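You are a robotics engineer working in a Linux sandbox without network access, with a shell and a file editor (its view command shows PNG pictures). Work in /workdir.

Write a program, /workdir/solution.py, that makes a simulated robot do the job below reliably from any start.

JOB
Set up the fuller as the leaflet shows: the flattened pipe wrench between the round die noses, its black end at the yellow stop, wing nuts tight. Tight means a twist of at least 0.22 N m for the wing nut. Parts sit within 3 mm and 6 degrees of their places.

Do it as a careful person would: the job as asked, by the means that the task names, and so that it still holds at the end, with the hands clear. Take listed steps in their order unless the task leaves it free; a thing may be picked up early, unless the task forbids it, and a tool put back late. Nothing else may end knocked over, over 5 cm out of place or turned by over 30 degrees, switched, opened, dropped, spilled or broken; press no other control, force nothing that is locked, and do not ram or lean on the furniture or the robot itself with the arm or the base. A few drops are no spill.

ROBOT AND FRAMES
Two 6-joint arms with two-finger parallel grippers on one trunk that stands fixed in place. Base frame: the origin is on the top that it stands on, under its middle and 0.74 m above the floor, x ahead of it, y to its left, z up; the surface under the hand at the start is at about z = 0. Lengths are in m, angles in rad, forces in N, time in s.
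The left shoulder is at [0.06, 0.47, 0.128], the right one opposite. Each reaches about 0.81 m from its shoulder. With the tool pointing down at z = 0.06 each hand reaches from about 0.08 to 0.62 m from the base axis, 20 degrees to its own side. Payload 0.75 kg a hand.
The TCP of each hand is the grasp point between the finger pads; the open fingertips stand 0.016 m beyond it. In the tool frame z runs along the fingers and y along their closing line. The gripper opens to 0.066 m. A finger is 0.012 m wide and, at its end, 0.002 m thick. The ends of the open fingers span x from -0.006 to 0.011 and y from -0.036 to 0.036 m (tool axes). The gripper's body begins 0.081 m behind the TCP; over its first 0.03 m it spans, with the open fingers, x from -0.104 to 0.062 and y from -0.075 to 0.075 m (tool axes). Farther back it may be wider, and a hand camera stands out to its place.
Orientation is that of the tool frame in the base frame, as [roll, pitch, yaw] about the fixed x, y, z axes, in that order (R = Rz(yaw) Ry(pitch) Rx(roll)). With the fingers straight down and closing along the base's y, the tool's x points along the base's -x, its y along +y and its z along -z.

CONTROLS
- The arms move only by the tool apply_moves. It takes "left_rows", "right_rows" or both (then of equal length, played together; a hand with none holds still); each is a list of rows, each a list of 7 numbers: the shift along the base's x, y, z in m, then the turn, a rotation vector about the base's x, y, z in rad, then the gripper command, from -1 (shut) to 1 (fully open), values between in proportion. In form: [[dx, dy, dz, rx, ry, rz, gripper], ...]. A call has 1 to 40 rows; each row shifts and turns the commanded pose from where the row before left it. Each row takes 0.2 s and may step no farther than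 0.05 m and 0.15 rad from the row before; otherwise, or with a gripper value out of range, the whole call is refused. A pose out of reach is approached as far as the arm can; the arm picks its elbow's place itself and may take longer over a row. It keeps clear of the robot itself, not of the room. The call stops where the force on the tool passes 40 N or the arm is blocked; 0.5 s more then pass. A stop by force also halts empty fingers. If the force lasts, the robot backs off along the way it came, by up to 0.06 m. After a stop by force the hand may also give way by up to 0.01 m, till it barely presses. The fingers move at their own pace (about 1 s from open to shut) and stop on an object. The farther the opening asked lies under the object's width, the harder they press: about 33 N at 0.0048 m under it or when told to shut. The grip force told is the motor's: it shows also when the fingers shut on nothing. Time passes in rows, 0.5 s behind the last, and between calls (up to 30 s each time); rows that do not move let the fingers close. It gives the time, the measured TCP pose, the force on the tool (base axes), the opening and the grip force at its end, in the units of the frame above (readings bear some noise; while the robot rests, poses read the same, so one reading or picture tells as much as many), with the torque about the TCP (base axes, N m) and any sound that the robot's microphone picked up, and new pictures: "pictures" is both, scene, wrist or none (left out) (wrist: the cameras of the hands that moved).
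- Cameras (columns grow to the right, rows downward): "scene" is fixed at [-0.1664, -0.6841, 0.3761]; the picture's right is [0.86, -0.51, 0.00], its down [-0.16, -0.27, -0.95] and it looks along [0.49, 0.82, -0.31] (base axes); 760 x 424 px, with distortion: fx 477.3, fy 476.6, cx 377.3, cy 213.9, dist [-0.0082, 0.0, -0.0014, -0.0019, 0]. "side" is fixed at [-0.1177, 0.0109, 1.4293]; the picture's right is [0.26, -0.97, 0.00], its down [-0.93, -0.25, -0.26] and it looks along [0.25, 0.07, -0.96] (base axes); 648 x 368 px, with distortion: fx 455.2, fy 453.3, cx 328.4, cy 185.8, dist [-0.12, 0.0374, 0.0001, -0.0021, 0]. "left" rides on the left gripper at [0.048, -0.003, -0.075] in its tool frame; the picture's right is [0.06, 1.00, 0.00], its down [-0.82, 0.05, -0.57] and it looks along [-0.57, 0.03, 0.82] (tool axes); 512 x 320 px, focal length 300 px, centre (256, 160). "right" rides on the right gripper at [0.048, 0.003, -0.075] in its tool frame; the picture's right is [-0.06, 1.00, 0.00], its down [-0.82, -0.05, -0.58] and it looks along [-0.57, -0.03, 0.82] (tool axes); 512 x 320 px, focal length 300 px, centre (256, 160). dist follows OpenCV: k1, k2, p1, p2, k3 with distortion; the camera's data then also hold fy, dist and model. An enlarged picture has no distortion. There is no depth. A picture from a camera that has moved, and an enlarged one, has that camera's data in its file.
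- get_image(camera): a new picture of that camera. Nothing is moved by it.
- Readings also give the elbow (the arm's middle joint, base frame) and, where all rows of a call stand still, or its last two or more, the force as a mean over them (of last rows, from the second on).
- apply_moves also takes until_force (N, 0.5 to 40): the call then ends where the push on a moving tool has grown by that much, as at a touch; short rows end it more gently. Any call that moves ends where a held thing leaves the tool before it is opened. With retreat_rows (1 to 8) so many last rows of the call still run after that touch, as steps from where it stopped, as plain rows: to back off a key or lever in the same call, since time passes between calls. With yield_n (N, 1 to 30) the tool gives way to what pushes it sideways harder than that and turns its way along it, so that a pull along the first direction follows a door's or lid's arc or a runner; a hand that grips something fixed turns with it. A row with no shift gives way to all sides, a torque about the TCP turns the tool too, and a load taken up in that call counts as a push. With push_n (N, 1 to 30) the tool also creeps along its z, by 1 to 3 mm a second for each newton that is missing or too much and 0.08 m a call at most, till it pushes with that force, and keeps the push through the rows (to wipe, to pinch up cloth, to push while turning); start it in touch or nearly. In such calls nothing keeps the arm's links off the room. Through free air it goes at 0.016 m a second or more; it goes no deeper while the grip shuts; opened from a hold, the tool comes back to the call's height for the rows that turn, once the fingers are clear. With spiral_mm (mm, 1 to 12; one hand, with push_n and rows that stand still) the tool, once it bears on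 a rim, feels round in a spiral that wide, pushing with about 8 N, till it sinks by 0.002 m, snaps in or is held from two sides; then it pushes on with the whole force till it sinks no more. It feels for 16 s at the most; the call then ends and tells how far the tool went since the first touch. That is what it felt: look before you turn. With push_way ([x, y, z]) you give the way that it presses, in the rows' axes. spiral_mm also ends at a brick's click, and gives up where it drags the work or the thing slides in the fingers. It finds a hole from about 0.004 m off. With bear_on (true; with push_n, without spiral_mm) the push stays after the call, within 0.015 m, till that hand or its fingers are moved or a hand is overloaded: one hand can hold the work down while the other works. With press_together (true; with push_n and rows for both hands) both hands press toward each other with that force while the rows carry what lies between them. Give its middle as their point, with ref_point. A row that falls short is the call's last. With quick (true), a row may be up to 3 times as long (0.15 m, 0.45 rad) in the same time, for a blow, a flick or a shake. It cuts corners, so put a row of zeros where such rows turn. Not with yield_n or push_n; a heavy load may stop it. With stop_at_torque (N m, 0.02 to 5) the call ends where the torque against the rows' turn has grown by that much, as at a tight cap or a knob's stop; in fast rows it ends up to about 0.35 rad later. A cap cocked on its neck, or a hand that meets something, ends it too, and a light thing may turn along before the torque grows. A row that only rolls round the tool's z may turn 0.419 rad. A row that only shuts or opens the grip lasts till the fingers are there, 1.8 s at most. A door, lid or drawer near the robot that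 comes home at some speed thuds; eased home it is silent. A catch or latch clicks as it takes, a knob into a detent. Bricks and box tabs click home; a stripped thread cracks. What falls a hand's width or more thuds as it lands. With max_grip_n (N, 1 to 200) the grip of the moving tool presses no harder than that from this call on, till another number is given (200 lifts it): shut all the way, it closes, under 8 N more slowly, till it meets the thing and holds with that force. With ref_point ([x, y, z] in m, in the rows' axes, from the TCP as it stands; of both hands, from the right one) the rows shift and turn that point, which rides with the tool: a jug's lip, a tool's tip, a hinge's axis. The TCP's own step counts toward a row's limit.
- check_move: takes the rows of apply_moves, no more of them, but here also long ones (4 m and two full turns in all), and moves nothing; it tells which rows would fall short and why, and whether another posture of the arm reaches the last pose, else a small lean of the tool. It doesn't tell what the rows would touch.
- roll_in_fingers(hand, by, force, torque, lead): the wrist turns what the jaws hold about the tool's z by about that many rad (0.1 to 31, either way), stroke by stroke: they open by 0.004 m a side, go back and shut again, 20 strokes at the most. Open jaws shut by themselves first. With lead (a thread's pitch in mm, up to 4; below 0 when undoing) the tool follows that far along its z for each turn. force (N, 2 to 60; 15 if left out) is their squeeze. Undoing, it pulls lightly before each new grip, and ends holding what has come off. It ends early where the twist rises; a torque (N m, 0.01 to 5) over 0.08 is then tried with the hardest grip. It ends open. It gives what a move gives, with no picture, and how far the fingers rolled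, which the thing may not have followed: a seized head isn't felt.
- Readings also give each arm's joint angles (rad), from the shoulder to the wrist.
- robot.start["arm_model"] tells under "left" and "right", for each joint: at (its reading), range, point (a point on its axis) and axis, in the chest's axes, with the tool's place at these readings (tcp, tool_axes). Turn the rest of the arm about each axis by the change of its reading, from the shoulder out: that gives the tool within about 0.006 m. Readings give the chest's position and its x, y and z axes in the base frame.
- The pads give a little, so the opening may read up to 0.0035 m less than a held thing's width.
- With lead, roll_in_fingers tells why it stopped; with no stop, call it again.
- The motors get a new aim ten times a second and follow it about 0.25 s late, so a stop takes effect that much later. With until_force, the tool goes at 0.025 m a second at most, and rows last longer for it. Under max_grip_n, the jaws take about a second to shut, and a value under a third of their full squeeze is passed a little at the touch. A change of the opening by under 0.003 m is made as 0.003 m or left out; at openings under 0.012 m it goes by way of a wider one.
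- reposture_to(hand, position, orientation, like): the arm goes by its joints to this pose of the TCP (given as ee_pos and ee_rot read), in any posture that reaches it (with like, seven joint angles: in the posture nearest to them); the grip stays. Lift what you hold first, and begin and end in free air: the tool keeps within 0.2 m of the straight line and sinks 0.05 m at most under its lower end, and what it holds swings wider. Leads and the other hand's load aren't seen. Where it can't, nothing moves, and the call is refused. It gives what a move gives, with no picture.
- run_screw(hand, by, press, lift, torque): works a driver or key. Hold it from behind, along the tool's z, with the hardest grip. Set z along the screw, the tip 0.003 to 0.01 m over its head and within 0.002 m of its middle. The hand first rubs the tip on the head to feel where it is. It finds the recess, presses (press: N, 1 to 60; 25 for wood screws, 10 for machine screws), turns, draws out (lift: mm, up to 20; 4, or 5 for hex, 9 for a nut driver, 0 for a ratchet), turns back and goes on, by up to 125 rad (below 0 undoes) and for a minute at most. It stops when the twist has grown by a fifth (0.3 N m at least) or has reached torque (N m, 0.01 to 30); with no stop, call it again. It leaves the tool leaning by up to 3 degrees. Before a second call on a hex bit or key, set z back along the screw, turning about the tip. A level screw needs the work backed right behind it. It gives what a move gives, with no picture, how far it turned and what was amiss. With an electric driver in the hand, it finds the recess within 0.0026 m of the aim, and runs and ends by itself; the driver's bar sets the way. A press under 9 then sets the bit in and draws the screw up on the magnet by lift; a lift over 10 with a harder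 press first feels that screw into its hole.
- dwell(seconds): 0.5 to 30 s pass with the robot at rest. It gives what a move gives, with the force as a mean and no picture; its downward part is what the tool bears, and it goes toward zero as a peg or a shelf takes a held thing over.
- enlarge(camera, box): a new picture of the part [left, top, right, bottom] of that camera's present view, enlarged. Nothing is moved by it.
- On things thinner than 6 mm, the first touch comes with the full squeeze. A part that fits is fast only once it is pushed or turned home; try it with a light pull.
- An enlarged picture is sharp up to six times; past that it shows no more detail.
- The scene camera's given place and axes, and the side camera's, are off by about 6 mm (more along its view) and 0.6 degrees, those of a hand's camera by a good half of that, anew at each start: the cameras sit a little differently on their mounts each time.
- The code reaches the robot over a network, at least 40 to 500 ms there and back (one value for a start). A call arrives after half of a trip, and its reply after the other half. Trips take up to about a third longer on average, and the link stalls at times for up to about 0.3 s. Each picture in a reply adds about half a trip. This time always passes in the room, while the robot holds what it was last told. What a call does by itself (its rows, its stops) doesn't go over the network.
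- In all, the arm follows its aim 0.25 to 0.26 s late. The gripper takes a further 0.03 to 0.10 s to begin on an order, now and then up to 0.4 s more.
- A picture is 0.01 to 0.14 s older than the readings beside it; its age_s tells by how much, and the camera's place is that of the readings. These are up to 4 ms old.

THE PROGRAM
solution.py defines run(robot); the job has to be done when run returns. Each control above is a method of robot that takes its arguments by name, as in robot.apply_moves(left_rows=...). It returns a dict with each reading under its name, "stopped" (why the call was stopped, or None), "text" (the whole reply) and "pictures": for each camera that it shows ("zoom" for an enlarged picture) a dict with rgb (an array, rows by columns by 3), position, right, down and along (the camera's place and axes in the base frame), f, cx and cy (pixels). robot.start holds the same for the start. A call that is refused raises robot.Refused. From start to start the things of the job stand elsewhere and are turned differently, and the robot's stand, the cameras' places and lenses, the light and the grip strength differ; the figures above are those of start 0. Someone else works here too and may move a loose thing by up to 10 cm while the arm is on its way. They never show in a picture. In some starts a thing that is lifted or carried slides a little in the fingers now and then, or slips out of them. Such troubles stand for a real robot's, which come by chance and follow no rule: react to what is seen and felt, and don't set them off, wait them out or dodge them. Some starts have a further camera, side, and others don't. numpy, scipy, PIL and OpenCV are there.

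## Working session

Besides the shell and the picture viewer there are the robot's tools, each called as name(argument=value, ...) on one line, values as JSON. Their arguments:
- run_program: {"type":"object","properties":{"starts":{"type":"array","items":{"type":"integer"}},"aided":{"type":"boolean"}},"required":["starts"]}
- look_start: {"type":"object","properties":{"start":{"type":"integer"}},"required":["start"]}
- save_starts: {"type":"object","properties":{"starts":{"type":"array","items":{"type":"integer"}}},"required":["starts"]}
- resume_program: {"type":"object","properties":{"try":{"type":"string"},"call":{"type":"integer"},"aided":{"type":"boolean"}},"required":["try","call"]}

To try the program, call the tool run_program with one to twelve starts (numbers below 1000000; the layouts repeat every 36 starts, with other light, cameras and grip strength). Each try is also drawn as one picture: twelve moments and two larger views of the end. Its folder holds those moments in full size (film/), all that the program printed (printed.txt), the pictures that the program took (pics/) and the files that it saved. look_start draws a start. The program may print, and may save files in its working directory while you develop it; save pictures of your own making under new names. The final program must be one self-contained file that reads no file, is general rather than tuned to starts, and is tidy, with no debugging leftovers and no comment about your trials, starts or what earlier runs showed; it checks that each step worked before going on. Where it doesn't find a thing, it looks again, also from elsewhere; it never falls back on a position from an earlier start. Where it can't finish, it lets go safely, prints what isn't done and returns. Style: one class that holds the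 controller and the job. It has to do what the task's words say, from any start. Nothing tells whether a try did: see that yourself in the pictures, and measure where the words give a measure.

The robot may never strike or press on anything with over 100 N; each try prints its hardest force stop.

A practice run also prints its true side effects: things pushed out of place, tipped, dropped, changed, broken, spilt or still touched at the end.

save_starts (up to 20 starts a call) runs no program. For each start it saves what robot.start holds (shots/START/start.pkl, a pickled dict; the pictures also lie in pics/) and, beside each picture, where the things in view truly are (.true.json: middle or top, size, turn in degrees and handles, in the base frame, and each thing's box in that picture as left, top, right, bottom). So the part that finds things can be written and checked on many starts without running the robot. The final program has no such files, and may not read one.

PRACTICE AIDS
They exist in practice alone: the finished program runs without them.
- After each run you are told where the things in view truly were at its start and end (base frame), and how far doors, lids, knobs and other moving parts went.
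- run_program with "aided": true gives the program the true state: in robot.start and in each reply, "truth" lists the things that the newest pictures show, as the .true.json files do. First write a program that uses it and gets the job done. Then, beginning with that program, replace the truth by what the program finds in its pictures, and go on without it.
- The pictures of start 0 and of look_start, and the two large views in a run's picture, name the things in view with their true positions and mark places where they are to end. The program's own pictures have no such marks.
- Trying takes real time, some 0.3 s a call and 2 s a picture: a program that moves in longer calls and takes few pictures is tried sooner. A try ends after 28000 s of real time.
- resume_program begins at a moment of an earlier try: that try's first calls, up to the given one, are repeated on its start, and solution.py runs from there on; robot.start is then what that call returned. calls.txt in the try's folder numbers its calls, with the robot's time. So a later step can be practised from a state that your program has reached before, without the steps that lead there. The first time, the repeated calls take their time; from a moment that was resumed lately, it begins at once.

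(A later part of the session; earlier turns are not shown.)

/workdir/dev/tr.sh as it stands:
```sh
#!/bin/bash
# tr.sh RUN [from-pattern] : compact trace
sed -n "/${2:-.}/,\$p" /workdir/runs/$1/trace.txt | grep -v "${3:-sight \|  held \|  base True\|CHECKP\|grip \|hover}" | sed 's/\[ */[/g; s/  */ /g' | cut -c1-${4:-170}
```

run_program(starts=[5,25,2,20])

```text
start 5: the program ran to its end; ended at 423 s after 267 calls; force stops 0; side effects: wing nut is still touched; picture: runs/014_start5/film.png
truly, at the start (base frame, m): short round-nosed die middle [0.25, -0.3, 0.021], turned -90.0 degrees; stock rest middle [0.063, 0.22, 0.023], turned 165.0 degrees; flattened pipe wrench middle [0.196, 0.333, 0.008], turned 81.0 degrees; die guide middle [0.424, 0.205, 0.013], turned 134.0 degrees; long round-nosed die middle [0.32, -0.38, 0.036], turned -90.0 degrees; spacer sleeve middle [0.367, -0.216, 0.027], turned -119.0 degrees; spacer sleeve middle [0.231, -0.102, 0.027], turned 106.0 degrees; wing nut middle [0.141, -0.284, 0.012], turned -125.0 degrees; wing nut middle [0.153, -0.352, 0.012], turned -139.0 degrees; short flat die middle [0.25, -0.38, 0.021], turned -90.0 degrees; long flat die middle [0.32, -0.3, 0.036], turned -90.0 degrees; work gloves middle [0.611, 0.467, 0.013], turned -90.0 degrees; chain middle [0.61, -0.545, 0.025], turned -90.0 degrees
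truly, at the end (base frame, m): short round-nosed die middle [0.279, -0.022, 0.034], turned -89.0 degrees; stock rest middle [0.18, -0.021, 0.035], turned -90.0 degrees; flattened pipe wrench middle [0.219, -0.032, 0.059], turned -91.0 degrees; die guide middle [0.28, -0.02, 0.079], turned 90.0 degrees; long round-nosed die middle [0.32, -0.38, 0.036], turned -90.0 degrees; spacer sleeve middle [0.28, -0.096, 0.039], turned -105.0 degrees; spacer sleeve middle [0.28, 0.055, 0.039], turned 120.0 degrees; wing nut middle [0.279, -0.094, 0.105], turned -180.0 degrees; wing nut middle [0.153, -0.352, 0.012], turned -139.0 degrees; long flat die middle [0.32, -0.3, 0.036], turned -90.0 degrees; short flat die middle [0.25, -0.38, 0.021], turned -90.0 degrees; leaflet middle [0.626, -0.079, 0.133], turned -91.0 degrees; work gloves middle [0.611, 0.467, 0.013], turned -90.0 degrees

start 25: the program ran to its end; ended at 274 s after 171 calls; force stops 0; side effects: none; picture: runs/014_start25/film.png
truly, at the start (base frame, m): short round-nosed die middle [0.3, -0.25, 0.021], turned -90.0 degrees; stock rest middle [0.232, 0.118, 0.023], turned 178.0 degrees; flattened pipe wrench middle [0.15, 0.256, 0.008], turned 29.0 degrees; die guide middle [0.362, 0.427, 0.013], turned -128.0 degrees; long round-nosed die middle [0.37, -0.33, 0.036], turned -90.0 degrees; spacer sleeve middle [0.19, 0.0, 0.027], turned 20.0 degrees; spacer sleeve middle [0.245, -0.119, 0.027], turned -8.0 degrees; wing nut middle [0.09, -0.198, 0.012], turned -107.0 degrees; wing nut middle [0.139, -0.308, 0.012], turned 47.0 degrees; short flat die middle [0.3, -0.33, 0.021], turned -90.0 degrees; long flat die middle [0.37, -0.25, 0.036], turned -90.0 degrees; work gloves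 middle [0.661, 0.517, 0.013], turned -90.0 degrees; chain middle [0.66, -0.495, 0.025], turned -90.0 degrees
truly, at the end (base frame, m): short round-nosed die middle [0.33, 0.03, 0.029], turned -90.0 degrees; stock rest middle [0.23, 0.03, 0.035], turned 90.0 degrees; flattened pipe wrench middle [0.267, 0.022, 0.054], turned -91.0 degrees; die guide middle [0.362, 0.427, 0.013], turned -128.0 degrees; long round-nosed die middle [0.37, -0.33, 0.036], turned -90.0 degrees; spacer sleeve middle [0.152, 0.0, 0.011], turned 90.0 degrees; spacer sleeve middle [0.33, -0.045, 0.039], turned -9.0 degrees; wing nut middle [0.09, -0.198, 0.012], turned -107.0 degrees; wing nut middle [0.139, -0.308, 0.012], turned 47.0 degrees; short flat die middle [0.3, -0.33, 0.021], turned -90.0 degrees; long flat die middle [0.37, -0.25, 0.036], turned -90.0 degrees; leaflet middle [0.578, 0.068, 0.133], turned -77.0 degrees
Not done: sleeve

start 2: the program ran to its end; ended at 160 s after 98 calls; force stops 0; side effects: none; picture: runs/014_start2/film.png
truly, at the start (base frame, m): short round-nosed die middle [0.3, -0.35, 0.021], turned -90.0 degrees; stock rest middle [0.193, -0.18, 0.023], turned 11.0 degrees; flattened pipe wrench middle [0.353, 0.311, 0.008], turned -87.0 degrees; die guide middle [0.213, 0.191, 0.013], turned -177.0 degrees; long round-nosed die middle [0.37, -0.43, 0.036], turned -90.0 degrees; spacer sleeve middle [0.126, -0.333, 0.027], turned 56.0 degrees; spacer sleeve middle [0.217, -0.116, 0.027], turned -89.0 degrees; wing nut middle [0.266, -0.262, 0.012], turned -56.0 degrees; wing nut middle [0.195, -0.459, 0.012], turned -108.0 degrees; short flat die middle [0.3, -0.43, 0.021], turned -90.0 degrees; long flat die middle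 [0.37, -0.35, 0.036], turned -90.0 degrees; work gloves middle [0.661, 0.417, 0.013], turned -90.0 degrees
truly, at the end (base frame, m): short round-nosed die middle [0.33, -0.07, 0.029], turned -90.0 degrees; stock rest middle [0.23, -0.07, 0.035], turned 90.0 degrees; flattened pipe wrench middle [0.431, 0.319, 0.008], turned -92.0 degrees; die guide middle [0.213, 0.191, 0.013], turned -177.0 degrees; long round-nosed die middle [0.37, -0.43, 0.036], turned -90.0 degrees; spacer sleeve middle [0.126, -0.333, 0.027], turned 56.0 degrees; spacer sleeve middle [0.217, -0.116, 0.027], turned -89.0 degrees; wing nut middle [0.266, -0.262, 0.012], turned -56.0 degrees; wing nut middle [0.195, -0.459, 0.012], turned -108.0 degrees; short flat die middle [0.3, -0.43, 0.021], turned -90.0 degrees; long flat die middle [0.37, -0.35, 0.036], turned -90.0 degrees; work gloves middle [0.661, 0.417, 0.013], turned -90.0 degrees
Not done: wrench

start 20: the program ran to its end; ended at 144 s after 73 calls; force stops 0; side effects: none; picture: runs/014_start20/film.png
truly, at the start (base frame, m): short round-nosed die middle [0.3, -0.25, 0.021], turned -90.0 degrees; stock rest middle [0.302, 0.293, 0.023], turned -115.0 degrees; flattened pipe wrench middle [0.27, 0.401, 0.008], turned -106.0 degrees; die guide middle [0.453, 0.234, 0.013], turned -68.0 degrees; long round-nosed die middle [0.37, -0.33, 0.036], turned -90.0 degrees; spacer sleeve middle [0.3, -0.142, 0.027], turned 30.0 degrees; spacer sleeve middle [0.264, -0.228, 0.027], turned -143.0 degrees; wing nut middle [0.116, -0.186, 0.012], turned -73.0 degrees; wing nut middle [0.201, -0.325, 0.012], turned -88.0 degrees; long flat die middle [0.37, -0.25, 0.036], turned -90.0 degrees; short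 flat die middle [0.3, -0.33, 0.021], turned -90.0 degrees
truly, at the end (base frame, m): short round-nosed die middle [0.33, 0.03, 0.029], turned -90.0 degrees; stock rest middle [0.302, 0.293, 0.023], turned -115.0 degrees; flattened pipe wrench middle [0.27, 0.401, 0.008], turned -106.0 degrees; die guide middle [0.453, 0.234, 0.013], turned -68.0 degrees; long round-nosed die middle [0.37, -0.33, 0.036], turned -90.0 degrees; spacer sleeve middle [0.3, -0.142, 0.027], turned 30.0 degrees; spacer sleeve middle [0.264, -0.228, 0.027], turned -143.0 degrees; wing nut middle [0.116, -0.186, 0.012], turned -73.0 degrees; wing nut middle [0.201, -0.325, 0.012], turned -88.0 degrees; short flat die middle [0.3, -0.33, 0.021], turned -90.0 degrees; long flat die middle [0.37, -0.25, 0.036], turned -90.0 degrees; leaflet middle [0.649, 0.114, 0.133], turned -99.0 degrees; work gloves middle [0.661, 0.517, 0.013], turned -90.0 degrees
Not done: stock rest
```

```bash
cd /workdir && dev/tr.sh 014_start5 LEG; echo; dev/tr.sh 014_start25 'LEG sleeve' | tail -22; echo; tail -7 runs/014_start2/trace.txt; echo;  head -8 runs/014_start20/trace.txt; tail -7 runs/014_start20/trace.txt | cut -c1-200
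```

```text
32 54s LEG short die right 0.38 True 0.00
55 96s lower [0.4 2.2 12.6 20. -7.4 4.4] [0.8 1.8 10.2]
57 114s spiral [0.3 1.5 8.1 27.2 -12.1 -3.8] 0]]
58 116s lower [-0. 0.6 6.3 13.4 -7. 1.3] [-9.3 -17. 21.4]
60 134s spiral [-0.2 -1. 6.7 44.2 -12.5 22.1] 0.0, 1.0]]
61 135s lower [-0.2 -1. 5.3 5.2 -8. 3.4] [-5.1 -23.3 23.3]
63 153s spiral [-0.8 -3. 4.8 12.3 -7.7 -33.4] 0.0, 1.0]]
64 153s seated [-0.7 -2.7 4.9 21.3 -8. -27.1]
68 158s placed True [-0.9 -2.2 0.7 21.5 -8.2 -31.2]
72 164s LEG stock rest left 1.48 True 20.00
85 185s base False 0.00 [0. 0. 0. 0. 0. 0.]
93 198s lower [0.1 -1.2 1.7 1. 0.4 3.4] [-0.9 -2.4 1.3]
94 199s lower [0.2 -2.1 -0.3 -9. 1.4 3.4] [0.4 0.1 12.2]
95 200s seated [0.2 -0.9 0.2 1.1 2. 1.8]
99 205s placed True [0.3 -0.9 0. -1.7 2.4 1.2]
101 205s LEG wrench left 0.60 True 0.00
114 223s base False 0.00 [0. 0. 0. 0. 0. 0.]
114 223s tight route 1.47
128 244s lower [1.4 -2.3 8.3 -3.4 -1.3 2.2] [1.4 -2.2 2.4]
129 245s lower [1.8 -2.5 6.2 -10.6 -6.2 4.6] [2.6 -4.6 12.7]
131 248s seated [2.8 -2.5 5.3 -5.4 -93.4 -7. ]
135 252s placed True [2.6 -2.3 8.9 -6.3 -98.8 -11. ]
139 265s LEG sleeve right 0.00 True 0.00
163 291s lower [0.6 1.4 72.9 7.5 -4.8 2.6] [0.1 -0.5 1.7]
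164 293s lower [0.5 0.9 54.9 8.9 -2.8 0.8] [0.4 0.6 2.6]
165 294s lower [0.2 0.6 37.4 7. -5.9 -2.1] [0.3 -0.9 2.7]
166 296s lower [0.1 0. 19.6 2.8 -4.8 0.8] [1. -2. 2.7]
167 298s lower [-0. -0.1 1.8 4.8 -1.8 -0. ] [-1.3 -1.4 3.1]
168 299s lower [-0.1 -0.2 0.2 2.6 -1.5 1. ] [-1.8 -5. 12.9]
169 300s seated [0.6 0.2 0.1 3.8 -3.9 3.3]
173 304s placed False [0.6 0.2 0.1 3.8 -3.9 3.3]
175 304s LEG sleeve right 0.28 True 10.00
197 330s lower [0.1 -0.4 70.9 0.2 1. -6.9] [6.9 15.5 1.5]
198 331s lower [-0.2 -0.2 51.1 4.3 -0.5 -7.1] [-0.5 -0.6 -2.1]
199 333s lower [-0.3 -0.1 36.4 8.3 -1.8 -5.7] [2.4 3.1 3.1]
200 335s lower [-0.1 1. 24.7 15.3 -6.4 -7. ] [1.1 0.9 1.4]
201 337s lower [0.3 0.8 14.1 18.5 -9.4 -4.4] [1.2 1.5 1.9]
202 338s lower [0.2 0.1 2.3 16.3 -4.3 -6.9] [-2.7 -5.9 -0.4]
203 340s lower [0.8 0.2 1.1 15.6 -6.1 -6.3] [-5.4 -10.4 -2.6]
204 340s seated [0.9 0.4 0.9 15.7 -6.7 -6.2]
208 345s placed False [0.9 0.4 0.9 15.7 -6.7 -6.2]
212 351s LEG guide left 0.10 True 0.00
223 366s base False 0.00 [0. 0. 0. 0. 0. 0.]
223 366s tight route 0.64
236 380s lower [0.4 0.9 9.1 7.7 2.2 -1.8] [5.5 -11.8 -3.4]
237 382s lower [0.1 0.1 0.4 -4.3 -0.7 -2.9] [6.1 -11.7 6.5]
238 383s seated [-0. 0.4 0.2 -0.1 0.7 -0.8]
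242 388s placed True [0.1 0.3 0.2 0.5 1.5 -0.7]
246 400s LEG wing nut right 0.82 True 0.00
257 413s base False 0.00 [0. 0. 0. 0. 0. 0.]
267 423s END cpu 44.21

129 212s LEG sleeve right 0.00 True 0.00
152 240s lower [-0. -0.5 76.1 -0.2 -3.4 -0.2] [0.7 1.1 1.9]
153 242s lower [-0.1 -0.4 63. 2.7 -6.4 -0. ] [-0.7 0.5 2.5]
154 244s lower [-0.1 -0.5 51.1 5.2 -8. 0.1] [0.2 0.9 1.4]
155 246s lower [-0.4 -0.3 39.3 9.7 -8.5 0.2] [-2. -1.8 -0.1]
156 248s lower [-0.2 -0.5 27.3 6.4 -6.2 -1.7] [0.4 -0.4 1.6]
157 250s lower [-0.3 -0.2 14.1 3.9 -4.6 -1.6] [-1.1 -2. 1.3]
158 252s lower [0.1 -0.1 2.7 6.4 -6.2 -1.4] [0.2 1.6 1.3]
159 253s lower [0.1 0.1 1.1 8.1 -7.3 -1.4] [2. 3.8 2.1]
160 254s seated [0.5 -0.2 0.5 6.9 -8.6 0.6]
164 259s placed False [0.4 -0.2 0.5 6.9 -8.6 0.4]
168 267s LEG sleeve left 0.67 True 10.00
171 274s SETBACK it is not where it was
171 274s END cpu 36.05

89 146s placed True [ 0.8  0.8 -0.   1.9 -3.1  4.7]
89 146s CHECKPOINT wrench
93 151s LEG wrench left 1.33 True 10.00
96 157s   sight wrench 0.75 [  1.6   0.6  -0.2   0.9 -15.7  -8.4]
98 160s   sight wrench 0.06 [  6.3  -9.4   2.6   1.2  -0.1 -53.3]
98 160s SETBACK it is not where it was
98 160s END cpu 19.48

30 61s rack 0.52
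30 61s guide [0.58, 0.25, 0.05, 0.05]
30 61s wrench [0.52]
30 61s stock rest [0.48]
30 61s wing nut [0.57, 0.5]
30 61s sleeve [0.58, 0.49, 0.25, 0.1]
30 61s CHECKPOINT short die
32 61s LEG short die right 1.55 True 20.00
61 121s CHECKPOINT stock rest
65 128s LEG stock rest left 0.04 True 0.00
68 137s   sight stock rest 0.47 [ 2.6  4.4 -0.  -2.3 -1.3  5. ]
70 140s   sight stock rest 0.38 [ 0.  -0.2 -0.2 -4.7 -0.4 -0.5]
73 144s   sight stock rest 0.27 [ 0.1  0.4  0.2  0.4 -1.4  3. ]
73 144s SETBACK it is not where it was
73 144s END cpu 17.97
```

```bash
cd /workdir && wc -l src/*.py dev/*.py && cat src/a_geometry.py src/b_models.py
```

```text
   183 src/a_geometry.py
    93 src/b_models.py
   251 src/c_vision.py
   100 src/d_arm.py
    47 src/e_parts.py
   102 src/f_core.py
   148 src/g_find.py
   133 src/h_move.py
   112 src/i_plan.py
   149 src/j_handle.py
     4 src/z_run.py
    20 dev/basefit.py
     8 dev/build.py
    87 dev/calib.py
    20 dev/e1.py
    20 dev/e2.py
    22 dev/e3.py
    35 dev/e4.py
    35 dev/e5.py
    24 dev/e6.py
    34 dev/exp_base.py
    49 dev/fing.py
    48 dev/hooks.py
    23 dev/kin.py
    41 dev/models0.py
    13 dev/sheet.py
    16 dev/t_find.py
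    37 dev/t_keep.py
    36 dev/t_plan.py
    15 dev/util.py
    40 dev/v.py
    31 dev/x_keep.py
     9 dev/x_keep2.py
  1985 total
import itertools
from types import SimpleNamespace as Record

import cv2
import numpy as np
from scipy.spatial import ConvexHull, cKDTree
from scipy.spatial.transform import Rotation

MM = 0.001
DEG = np.pi / 180
X, Y, Z = np.eye(3)


# ---------------------------------------------------------------- poses (4 x 4 matrices)

def turn(vector):
    return cv2.Rodrigues(np.asarray(vector, float))[0]


def turn_vector(matrix):
    return Rotation.from_matrix(matrix).as_rotvec()


def pose(place=(0, 0, 0), axes=None):
    result = np.eye(4)
    result[:3, 3] = place
    if axes is not None:
        result[:3, :3] = axes
    return result


def spun(vector):
    return pose(axes=turn(vector))


def inverse(frame):
    return pose(-frame[:3, :3].T @ frame[:3, 3], frame[:3, :3].T)


def carry(frame, points):
    return np.asarray(points) @ frame[:3, :3].T + frame[:3, 3]


def nudged(frame, step):
    """The frame shifted by step[:3] and turned about its own origin by step[3:]."""
    step = np.r_[step, np.zeros(6 - len(step))]
    return pose(frame[:3, 3] + step[:3], turn(step[3:]) @ frame[:3, :3])


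def gap(start, end):
    """The step that nudges start onto end."""
    return np.r_[end[:3, 3] - start[:3, 3], turn_vector(end[:3, :3] @ start[:3, :3].T)]


def raised(frame, height):
    return nudged(frame, Z * height)


def backed(frame, distance):
    return frame @ pose(-Z * distance)


def skew(vector):
    return np.cross(np.eye(3), vector)


def length(vector):
    return float(np.linalg.norm(vector))


def unit(vectors):
    return vectors / (np.linalg.norm(vectors, axis=-1, keepdims=True) + 1e-12)


# ---------------------------------------------------------------- shapes built of convex solids

def solid(points_mm, paint):
    points = np.asarray(points_mm, float) * MM
    hull = ConvexHull(points)
    _, first, face_of = np.unique(hull.equations.round(6) + 0.0, axis=0, return_index=True, return_inverse=True)
    return Record(points=points, hull=hull, planes=hull.equations[first], face_of=face_of.ravel(), paint=paint)


def block(xs, ys, zs, paint):
    return solid(list(itertools.product(xs, ys, zs)), paint)


def circle(radius, sides=32):
    angles = np.arange(sides) * 2 * np.pi / sides
    return radius * np.c_[np.cos(angles), np.sin(angles)]


def post(x, y, rings, paint, sides=32):
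    """An upright round solid through rings of (radius, height)."""
    return solid([(x + u, y + v, z) for radius, z in rings for u, v in circle(radius, sides)], paint)


def collar(x, inner, outer, zs, paint):
    """Four walls round a rectangular opening; inner and outer are half sizes."""
    walls = [block((x + s * inner[0], x + s * outer[0]), (-outer[1], outer[1]), zs, paint) for s in (1, -1)]
    return walls + [block((x - inner[0], x + inner[0]), (s * inner[1], s * outer[1]), zs, paint) for s in (1, -1)]


def depth_in(piece, points):
    return -(points @ piece.planes[:, :3].T + piece.planes[:, 3]).max(axis=1)


def covered(solids, points):
    return np.any([depth_in(piece, points) > 0 for piece in solids] + [np.zeros(len(points), bool)], axis=0)


def edge_samples(piece, others, spacing):
    """Rows of point, direction and the two face normals, along those edges of a solid that show."""
    rows = []
    for facet, corners in enumerate(piece.hull.simplices):
        for corner, neighbour in enumerate(piece.hull.neighbors[facet]):
            one, two = piece.face_of[facet], piece.face_of[neighbour]
            if one < two:
                a, b = piece.points[np.delete(corners, corner)]
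                count = int(length(b - a) / spacing + 0.4321) or 1
                for share in (np.arange(count) + 0.5) / count:
                    rows.append(np.r_[a + share * (b - a), unit(b - a), piece.planes[one, :3], piece.planes[two, :3]])
    rows = np.array(rows)
    points, normals, hair = rows[:, :3], (rows[:, 6:9], rows[:, 9:]), 0.03 * MM
    alike = [other for other in others if other.paint == piece.paint]
    shows = np.zeros(len(rows), bool)
    for normal, other in (normals, normals[::-1]):
        outward = unit(other - normal * (other * normal).sum(axis=1, keepdims=True))
        bare = ~covered(others, points + hair * (normal - 3 * outward))
        flush = covered(alike, points + hair * (3 * outward - normal)) & ~covered(others, points + hair * (3 * outward + normal))
        shows |= bare & ~flush
    return rows[shows]


def face_samples(piece, others, spacing):
    """Rows of point and normal, spread evenly over the bare faces of a solid."""
    corners = piece.points[piece.hull.simplices]
    areas = np.linalg.norm(np.cross(corners[:, 1] - corners[:, 0], corners[:, 2] - corners[:, 0]), axis=1) / 2
    count = int(areas.sum() / spacing ** 2) + 4
    facets = np.searchsorted(np.cumsum(areas), (np.arange(count) + 0.5) / count * areas.sum())
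    u, v = np.sqrt(np.arange(1, count + 1) * 0.7548777 % 1), np.arange(1, count + 1) * 0.5698403 % 1
    points = np.einsum("nk,nkd->nd", np.c_[1 - u, u * (1 - v), u * v], corners[facets])
    normals = piece.hull.equations[facets, :3]
    return np.c_[points, normals][~covered(others, points + 0.03 * MM * normals)]


def shape(solids, bores=(), spacing=2.0):
    """A thing's model. Bores are the mouths of round holes: (x, y, z, radius, 1 if facing up or else -1)."""
    spacing *= MM
    edges, faces = [], []
    for piece in solids:
        others = [other for other in solids if other is not piece]
        edges.append(np.insert(edge_samples(piece, others, spacing), 12, piece.paint, axis=1))
        faces.append(np.insert(face_samples(piece, others, 1.5 * spacing), 6, piece.paint, axis=1))
    faces, ring = np.vstack(faces), np.c_[circle(1, 24), np.zeros(24)]
    for x, y, z, radius, facing in bores:
        centre = np.array([x, y, z]) * MM
        edges.append(np.c_[centre + radius * MM * ring, np.cross(Z, ring), np.tile(facing * Z, (24, 1)), -ring, np.full(24, solids[0].paint)])
        faces = faces[np.linalg.norm(faces[:, :3] - centre, axis=1) > radius * MM]
    edges = np.vstack(edges)
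    corners = np.vstack([piece.points for piece in solids])
    skin = np.vstack([edges[:, :3], faces[:, :3]])
    skin = skin[np.unique((skin / (1.5 * spacing)).round(), axis=0, return_index=True)[1]]
    return Record(solids=solids, edges=edges, smooth=(edges[:, 6:9] * edges[:, 9:12]).sum(axis=1) > 0.9, faces=faces, skin=skin,
                  corners=corners[ConvexHull(corners).vertices], middle=faces[:, :3].mean(axis=0), spacing=spacing)


def distance_to(solids, points):
    """About how far each point is from the nearest of the solids; below zero inside."""
    return -np.max([depth_in(piece, points) for piece in solids], axis=0)


def hidden(solids, points, eye):
    """Which points have one of the solids between them and the eye."""
    result = np.zeros(len(points), bool)
    for piece in solids:
        near = points @ piece.planes[:, :3].T + piece.planes[:, 3] + 0.05 * MM
        far = piece.planes[:, :3] @ eye + piece.planes[:, 3] + 0.05 * MM
        share = near / np.where(near == far, 1e-12, near - far)
        enter = np.where(near > 0, np.where(far > 0, 2, share), 0).max(axis=1)
        leave = np.where((near <= 0) & (far > 0), share, 1).min(axis=1)
        result |= enter < leave
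    return result


# ---------------------------------------------------------------- the things, in mm, upright on z = 0

BLUE, YELLOW, GREEN, RED, BRASS, BLACK, STEEL, WOOD, PAPER = range(9)
BOTH = (1, -1)
STUD_Y, FRONT_POCKET_X = 75, -100
LEAFLET_PROFILE, LEAFLET_HALF_WIDTH = [(-96, 0), (37, 265), (96, 0)], 210


def base_shape():
    solids = [block((-34.4, 59.4), (-124.7, 124.7), (0, 12), BLUE), block((-127.2, -34.4), (-35, 35), (0, 12), BLUE),
              block((46.5, 55.3), (-21.7, 21.7), (12, 60.7), YELLOW)]
    solids += collar(0, (7.6, 22.6), (15.7, 30.7), (12, 24.2), BLUE)
    solids += collar(FRONT_POCKET_X, (12.6, 16.6), (18.7, 22.7), (12, 24.2), BLUE)
    for side in BOTH:
        solids += [post(0, side * STUD_Y, [(6, 12), (6, 77.2)], STEEL, 16), post(0, side * STUD_Y, [(4.7, 77.2), (4.7, 92.3)], STEEL, 16)]
        solids += [post(x, side * 110, [(6.3, 12), (6.3, 16.2)], STEEL, 6) for x in (-20, 44.8)]
    return shape(solids, spacing=4)


def rack_shape(round_dies=()):
    """The rack with its two flat dies, and with those round ones that are given with their poses."""
    solids = [block((-54.7, 54.7), (-75, 75), (0, 16.8), WOOD)]
    solids += [solid(carry(frame, model.solids[0].points) / MM, BLACK) for model, frame in round_dies]
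    solids += [block((-12, 12), (75 * side, 97 * side), (0, 3), BLACK) for side in BOTH]
    solids += [block((28, 42), (18, 62), (16.8, 68), STEEL), block((-42, -28), (-62, -18), (16.8, 38), STEEL)]
    return shape(solids, spacing=4)


def die_shape(height, nose_up):
    profile = [(7, 0), (-7, 0)] + [(7 * np.cos(a), height - 7 + 7 * np.sin(a)) for a in np.linspace(0, np.pi, 11)]
    return shape([solid([(x, 22 * side, z if nose_up else height - z) for x, z in profile for side in BOTH], BLACK)])


def rest_shape():
    solids = [block((-12, 12), (-16, 16), (0, 14), GREEN), block((-6.8, 6.8), (-7.8, 7.8), (14, 26.3), GREEN),
              block((-7, 7), (-21, 21), (26.3, 34), GREEN)]
    ear = [(13.5, 34), (21, 34), (21, 46), (17, 46), (13.5, 41)]
    return shape(solids + [solid([(x, side * y, z) for x in (7, -7) for y, z in ear], GREEN) for side in BOTH])


def wrench_shape():
    """The black end points to -x and the loop to +y."""
    def stretch(sections, paint):
        return solid([(x, side * half, z) for x, half, zs in sections for side in BOTH for z in zs], paint)
    solids = [stretch([(-108.5, 15, (0, 4.5)), (-29, 15, (0, 4.5))], BLACK), stretch([(-29, 15, (0, 4.5)), (17, 11.7, (0, 14))], BLACK),
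              block((17, 59), (-12, 12), (0, 14), RED), block((59, 100), (-13, 13), (0, 16), RED),
              block((100, 109), (-13, 13), (0, 16), STEEL), block((66, 74), (13, 35), (0, 16), RED),
              block((88, 96), (13, 35), (0, 16), RED), block((74, 88), (30, 35), (0, 16), RED)]
    return shape(solids, spacing=3)


def sleeve_shape():
    return shape([post(0, 0, [(11, 0), (11, 54)], STEEL)], [(0, 0, 54, 6.6, 1), (0, 0, 0, 6.6, -1)])


def guide_shape():
    solids = collar(0, (7.6, 22.6), (17, 90), (0, 12), BLUE) + collar(0, (7.6, 22.6), (12.8, 27.8), (12, 26), BLUE)
    return shape(solids, [(0, side * STUD_Y, z, 6.6, facing) for side in BOTH for z, facing in ((12, 1), (0, -1))], spacing=3)


def nut_shape():
    wing = [(7.3, 1.8), (16, 5.9), (22, 14), (21.9, 20), (19, 24), (14, 24), (7.5, 12.3)]
    wings = [solid([(side * x, y, z) for x, z in wing for y in (2.2, -2.2)], BRASS) for side in BOTH]
    return shape([post(0, 0, [(10.2, 0), (10.2, 11.7)], BRASS)] + wings, [(0, 0, 11.7, 5.5, 1), (0, 0, 0, 5.5, -1)], spacing=1.5)


def leaflet_shape():
    return shape([solid([(x, side * LEAFLET_HALF_WIDTH, z) for x, z in LEAFLET_PROFILE for side in BOTH], PAPER)], spacing=9)


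def robot_shape():
    """The feet of both arms, and the mast that leans back between them."""
    solids = [post(50, 470 * side, [(105, 0), (105, 22), (70, 80)], BLACK, 12) for side in BOTH]
    solids += [block((-150, 0), (415 * side, 525 * side), (0, 75), BLACK) for side in BOTH]
    mast = [(x + u, v, z) for x, z in ((0, 50), (-190, 500)) for u, v in circle(28, 8)]
    return shape(solids + [post(0, 0, [(50, 0), (50, 35), (38, 80)], BLACK, 12), solid(mast, BLACK)], spacing=9)


# A finger in the tool frame, on the +y side of a shut gripper: its tapering body and the knuckle above it.
FINGER = [np.array([(8.6, 0, 16), (8.6, 2, 16), (-1.2, 0, 16), (-1.2, 2, 16),
                    (21.5, 6.3, -48), (21.5, 29.8, -48), (-24.6, 6.3, -48), (-24.6, 29.8, -48)]) * MM,
          np.array(list(itertools.product((4, 27.3), (5.5, 36), (-47, -56)))) * MM]
# The three straight edges that make its outline in the hand camera's picture.
FINGER_LINES = np.array([[(8.64, 1.9, 16), (17.9, 21.9, -30)], [(-1.19, -0.09, 16), (8.64, -0.09, 16)],
                         [(-17.97, 4.6, -30), (-1.19, -0.09, 16)]]) * MM

# The gripper's body, its camera and the wrist, in the tool frame.
HAND = [block((-104, 62), (-75, 75), (-125, -81), BLACK), block((25, 62), (-24, 24), (-81, -66), BLACK),
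        block((-24, 24), (-58, 58), (-81, -56), BLACK), block((-55, 55), (-50, 50), (-255, -125), BLACK)]
FINGER_SOLIDS = [solid(points / MM, BLACK) for points in FINGER]
PAD = np.array([3.7, 0, 12]) * MM
```

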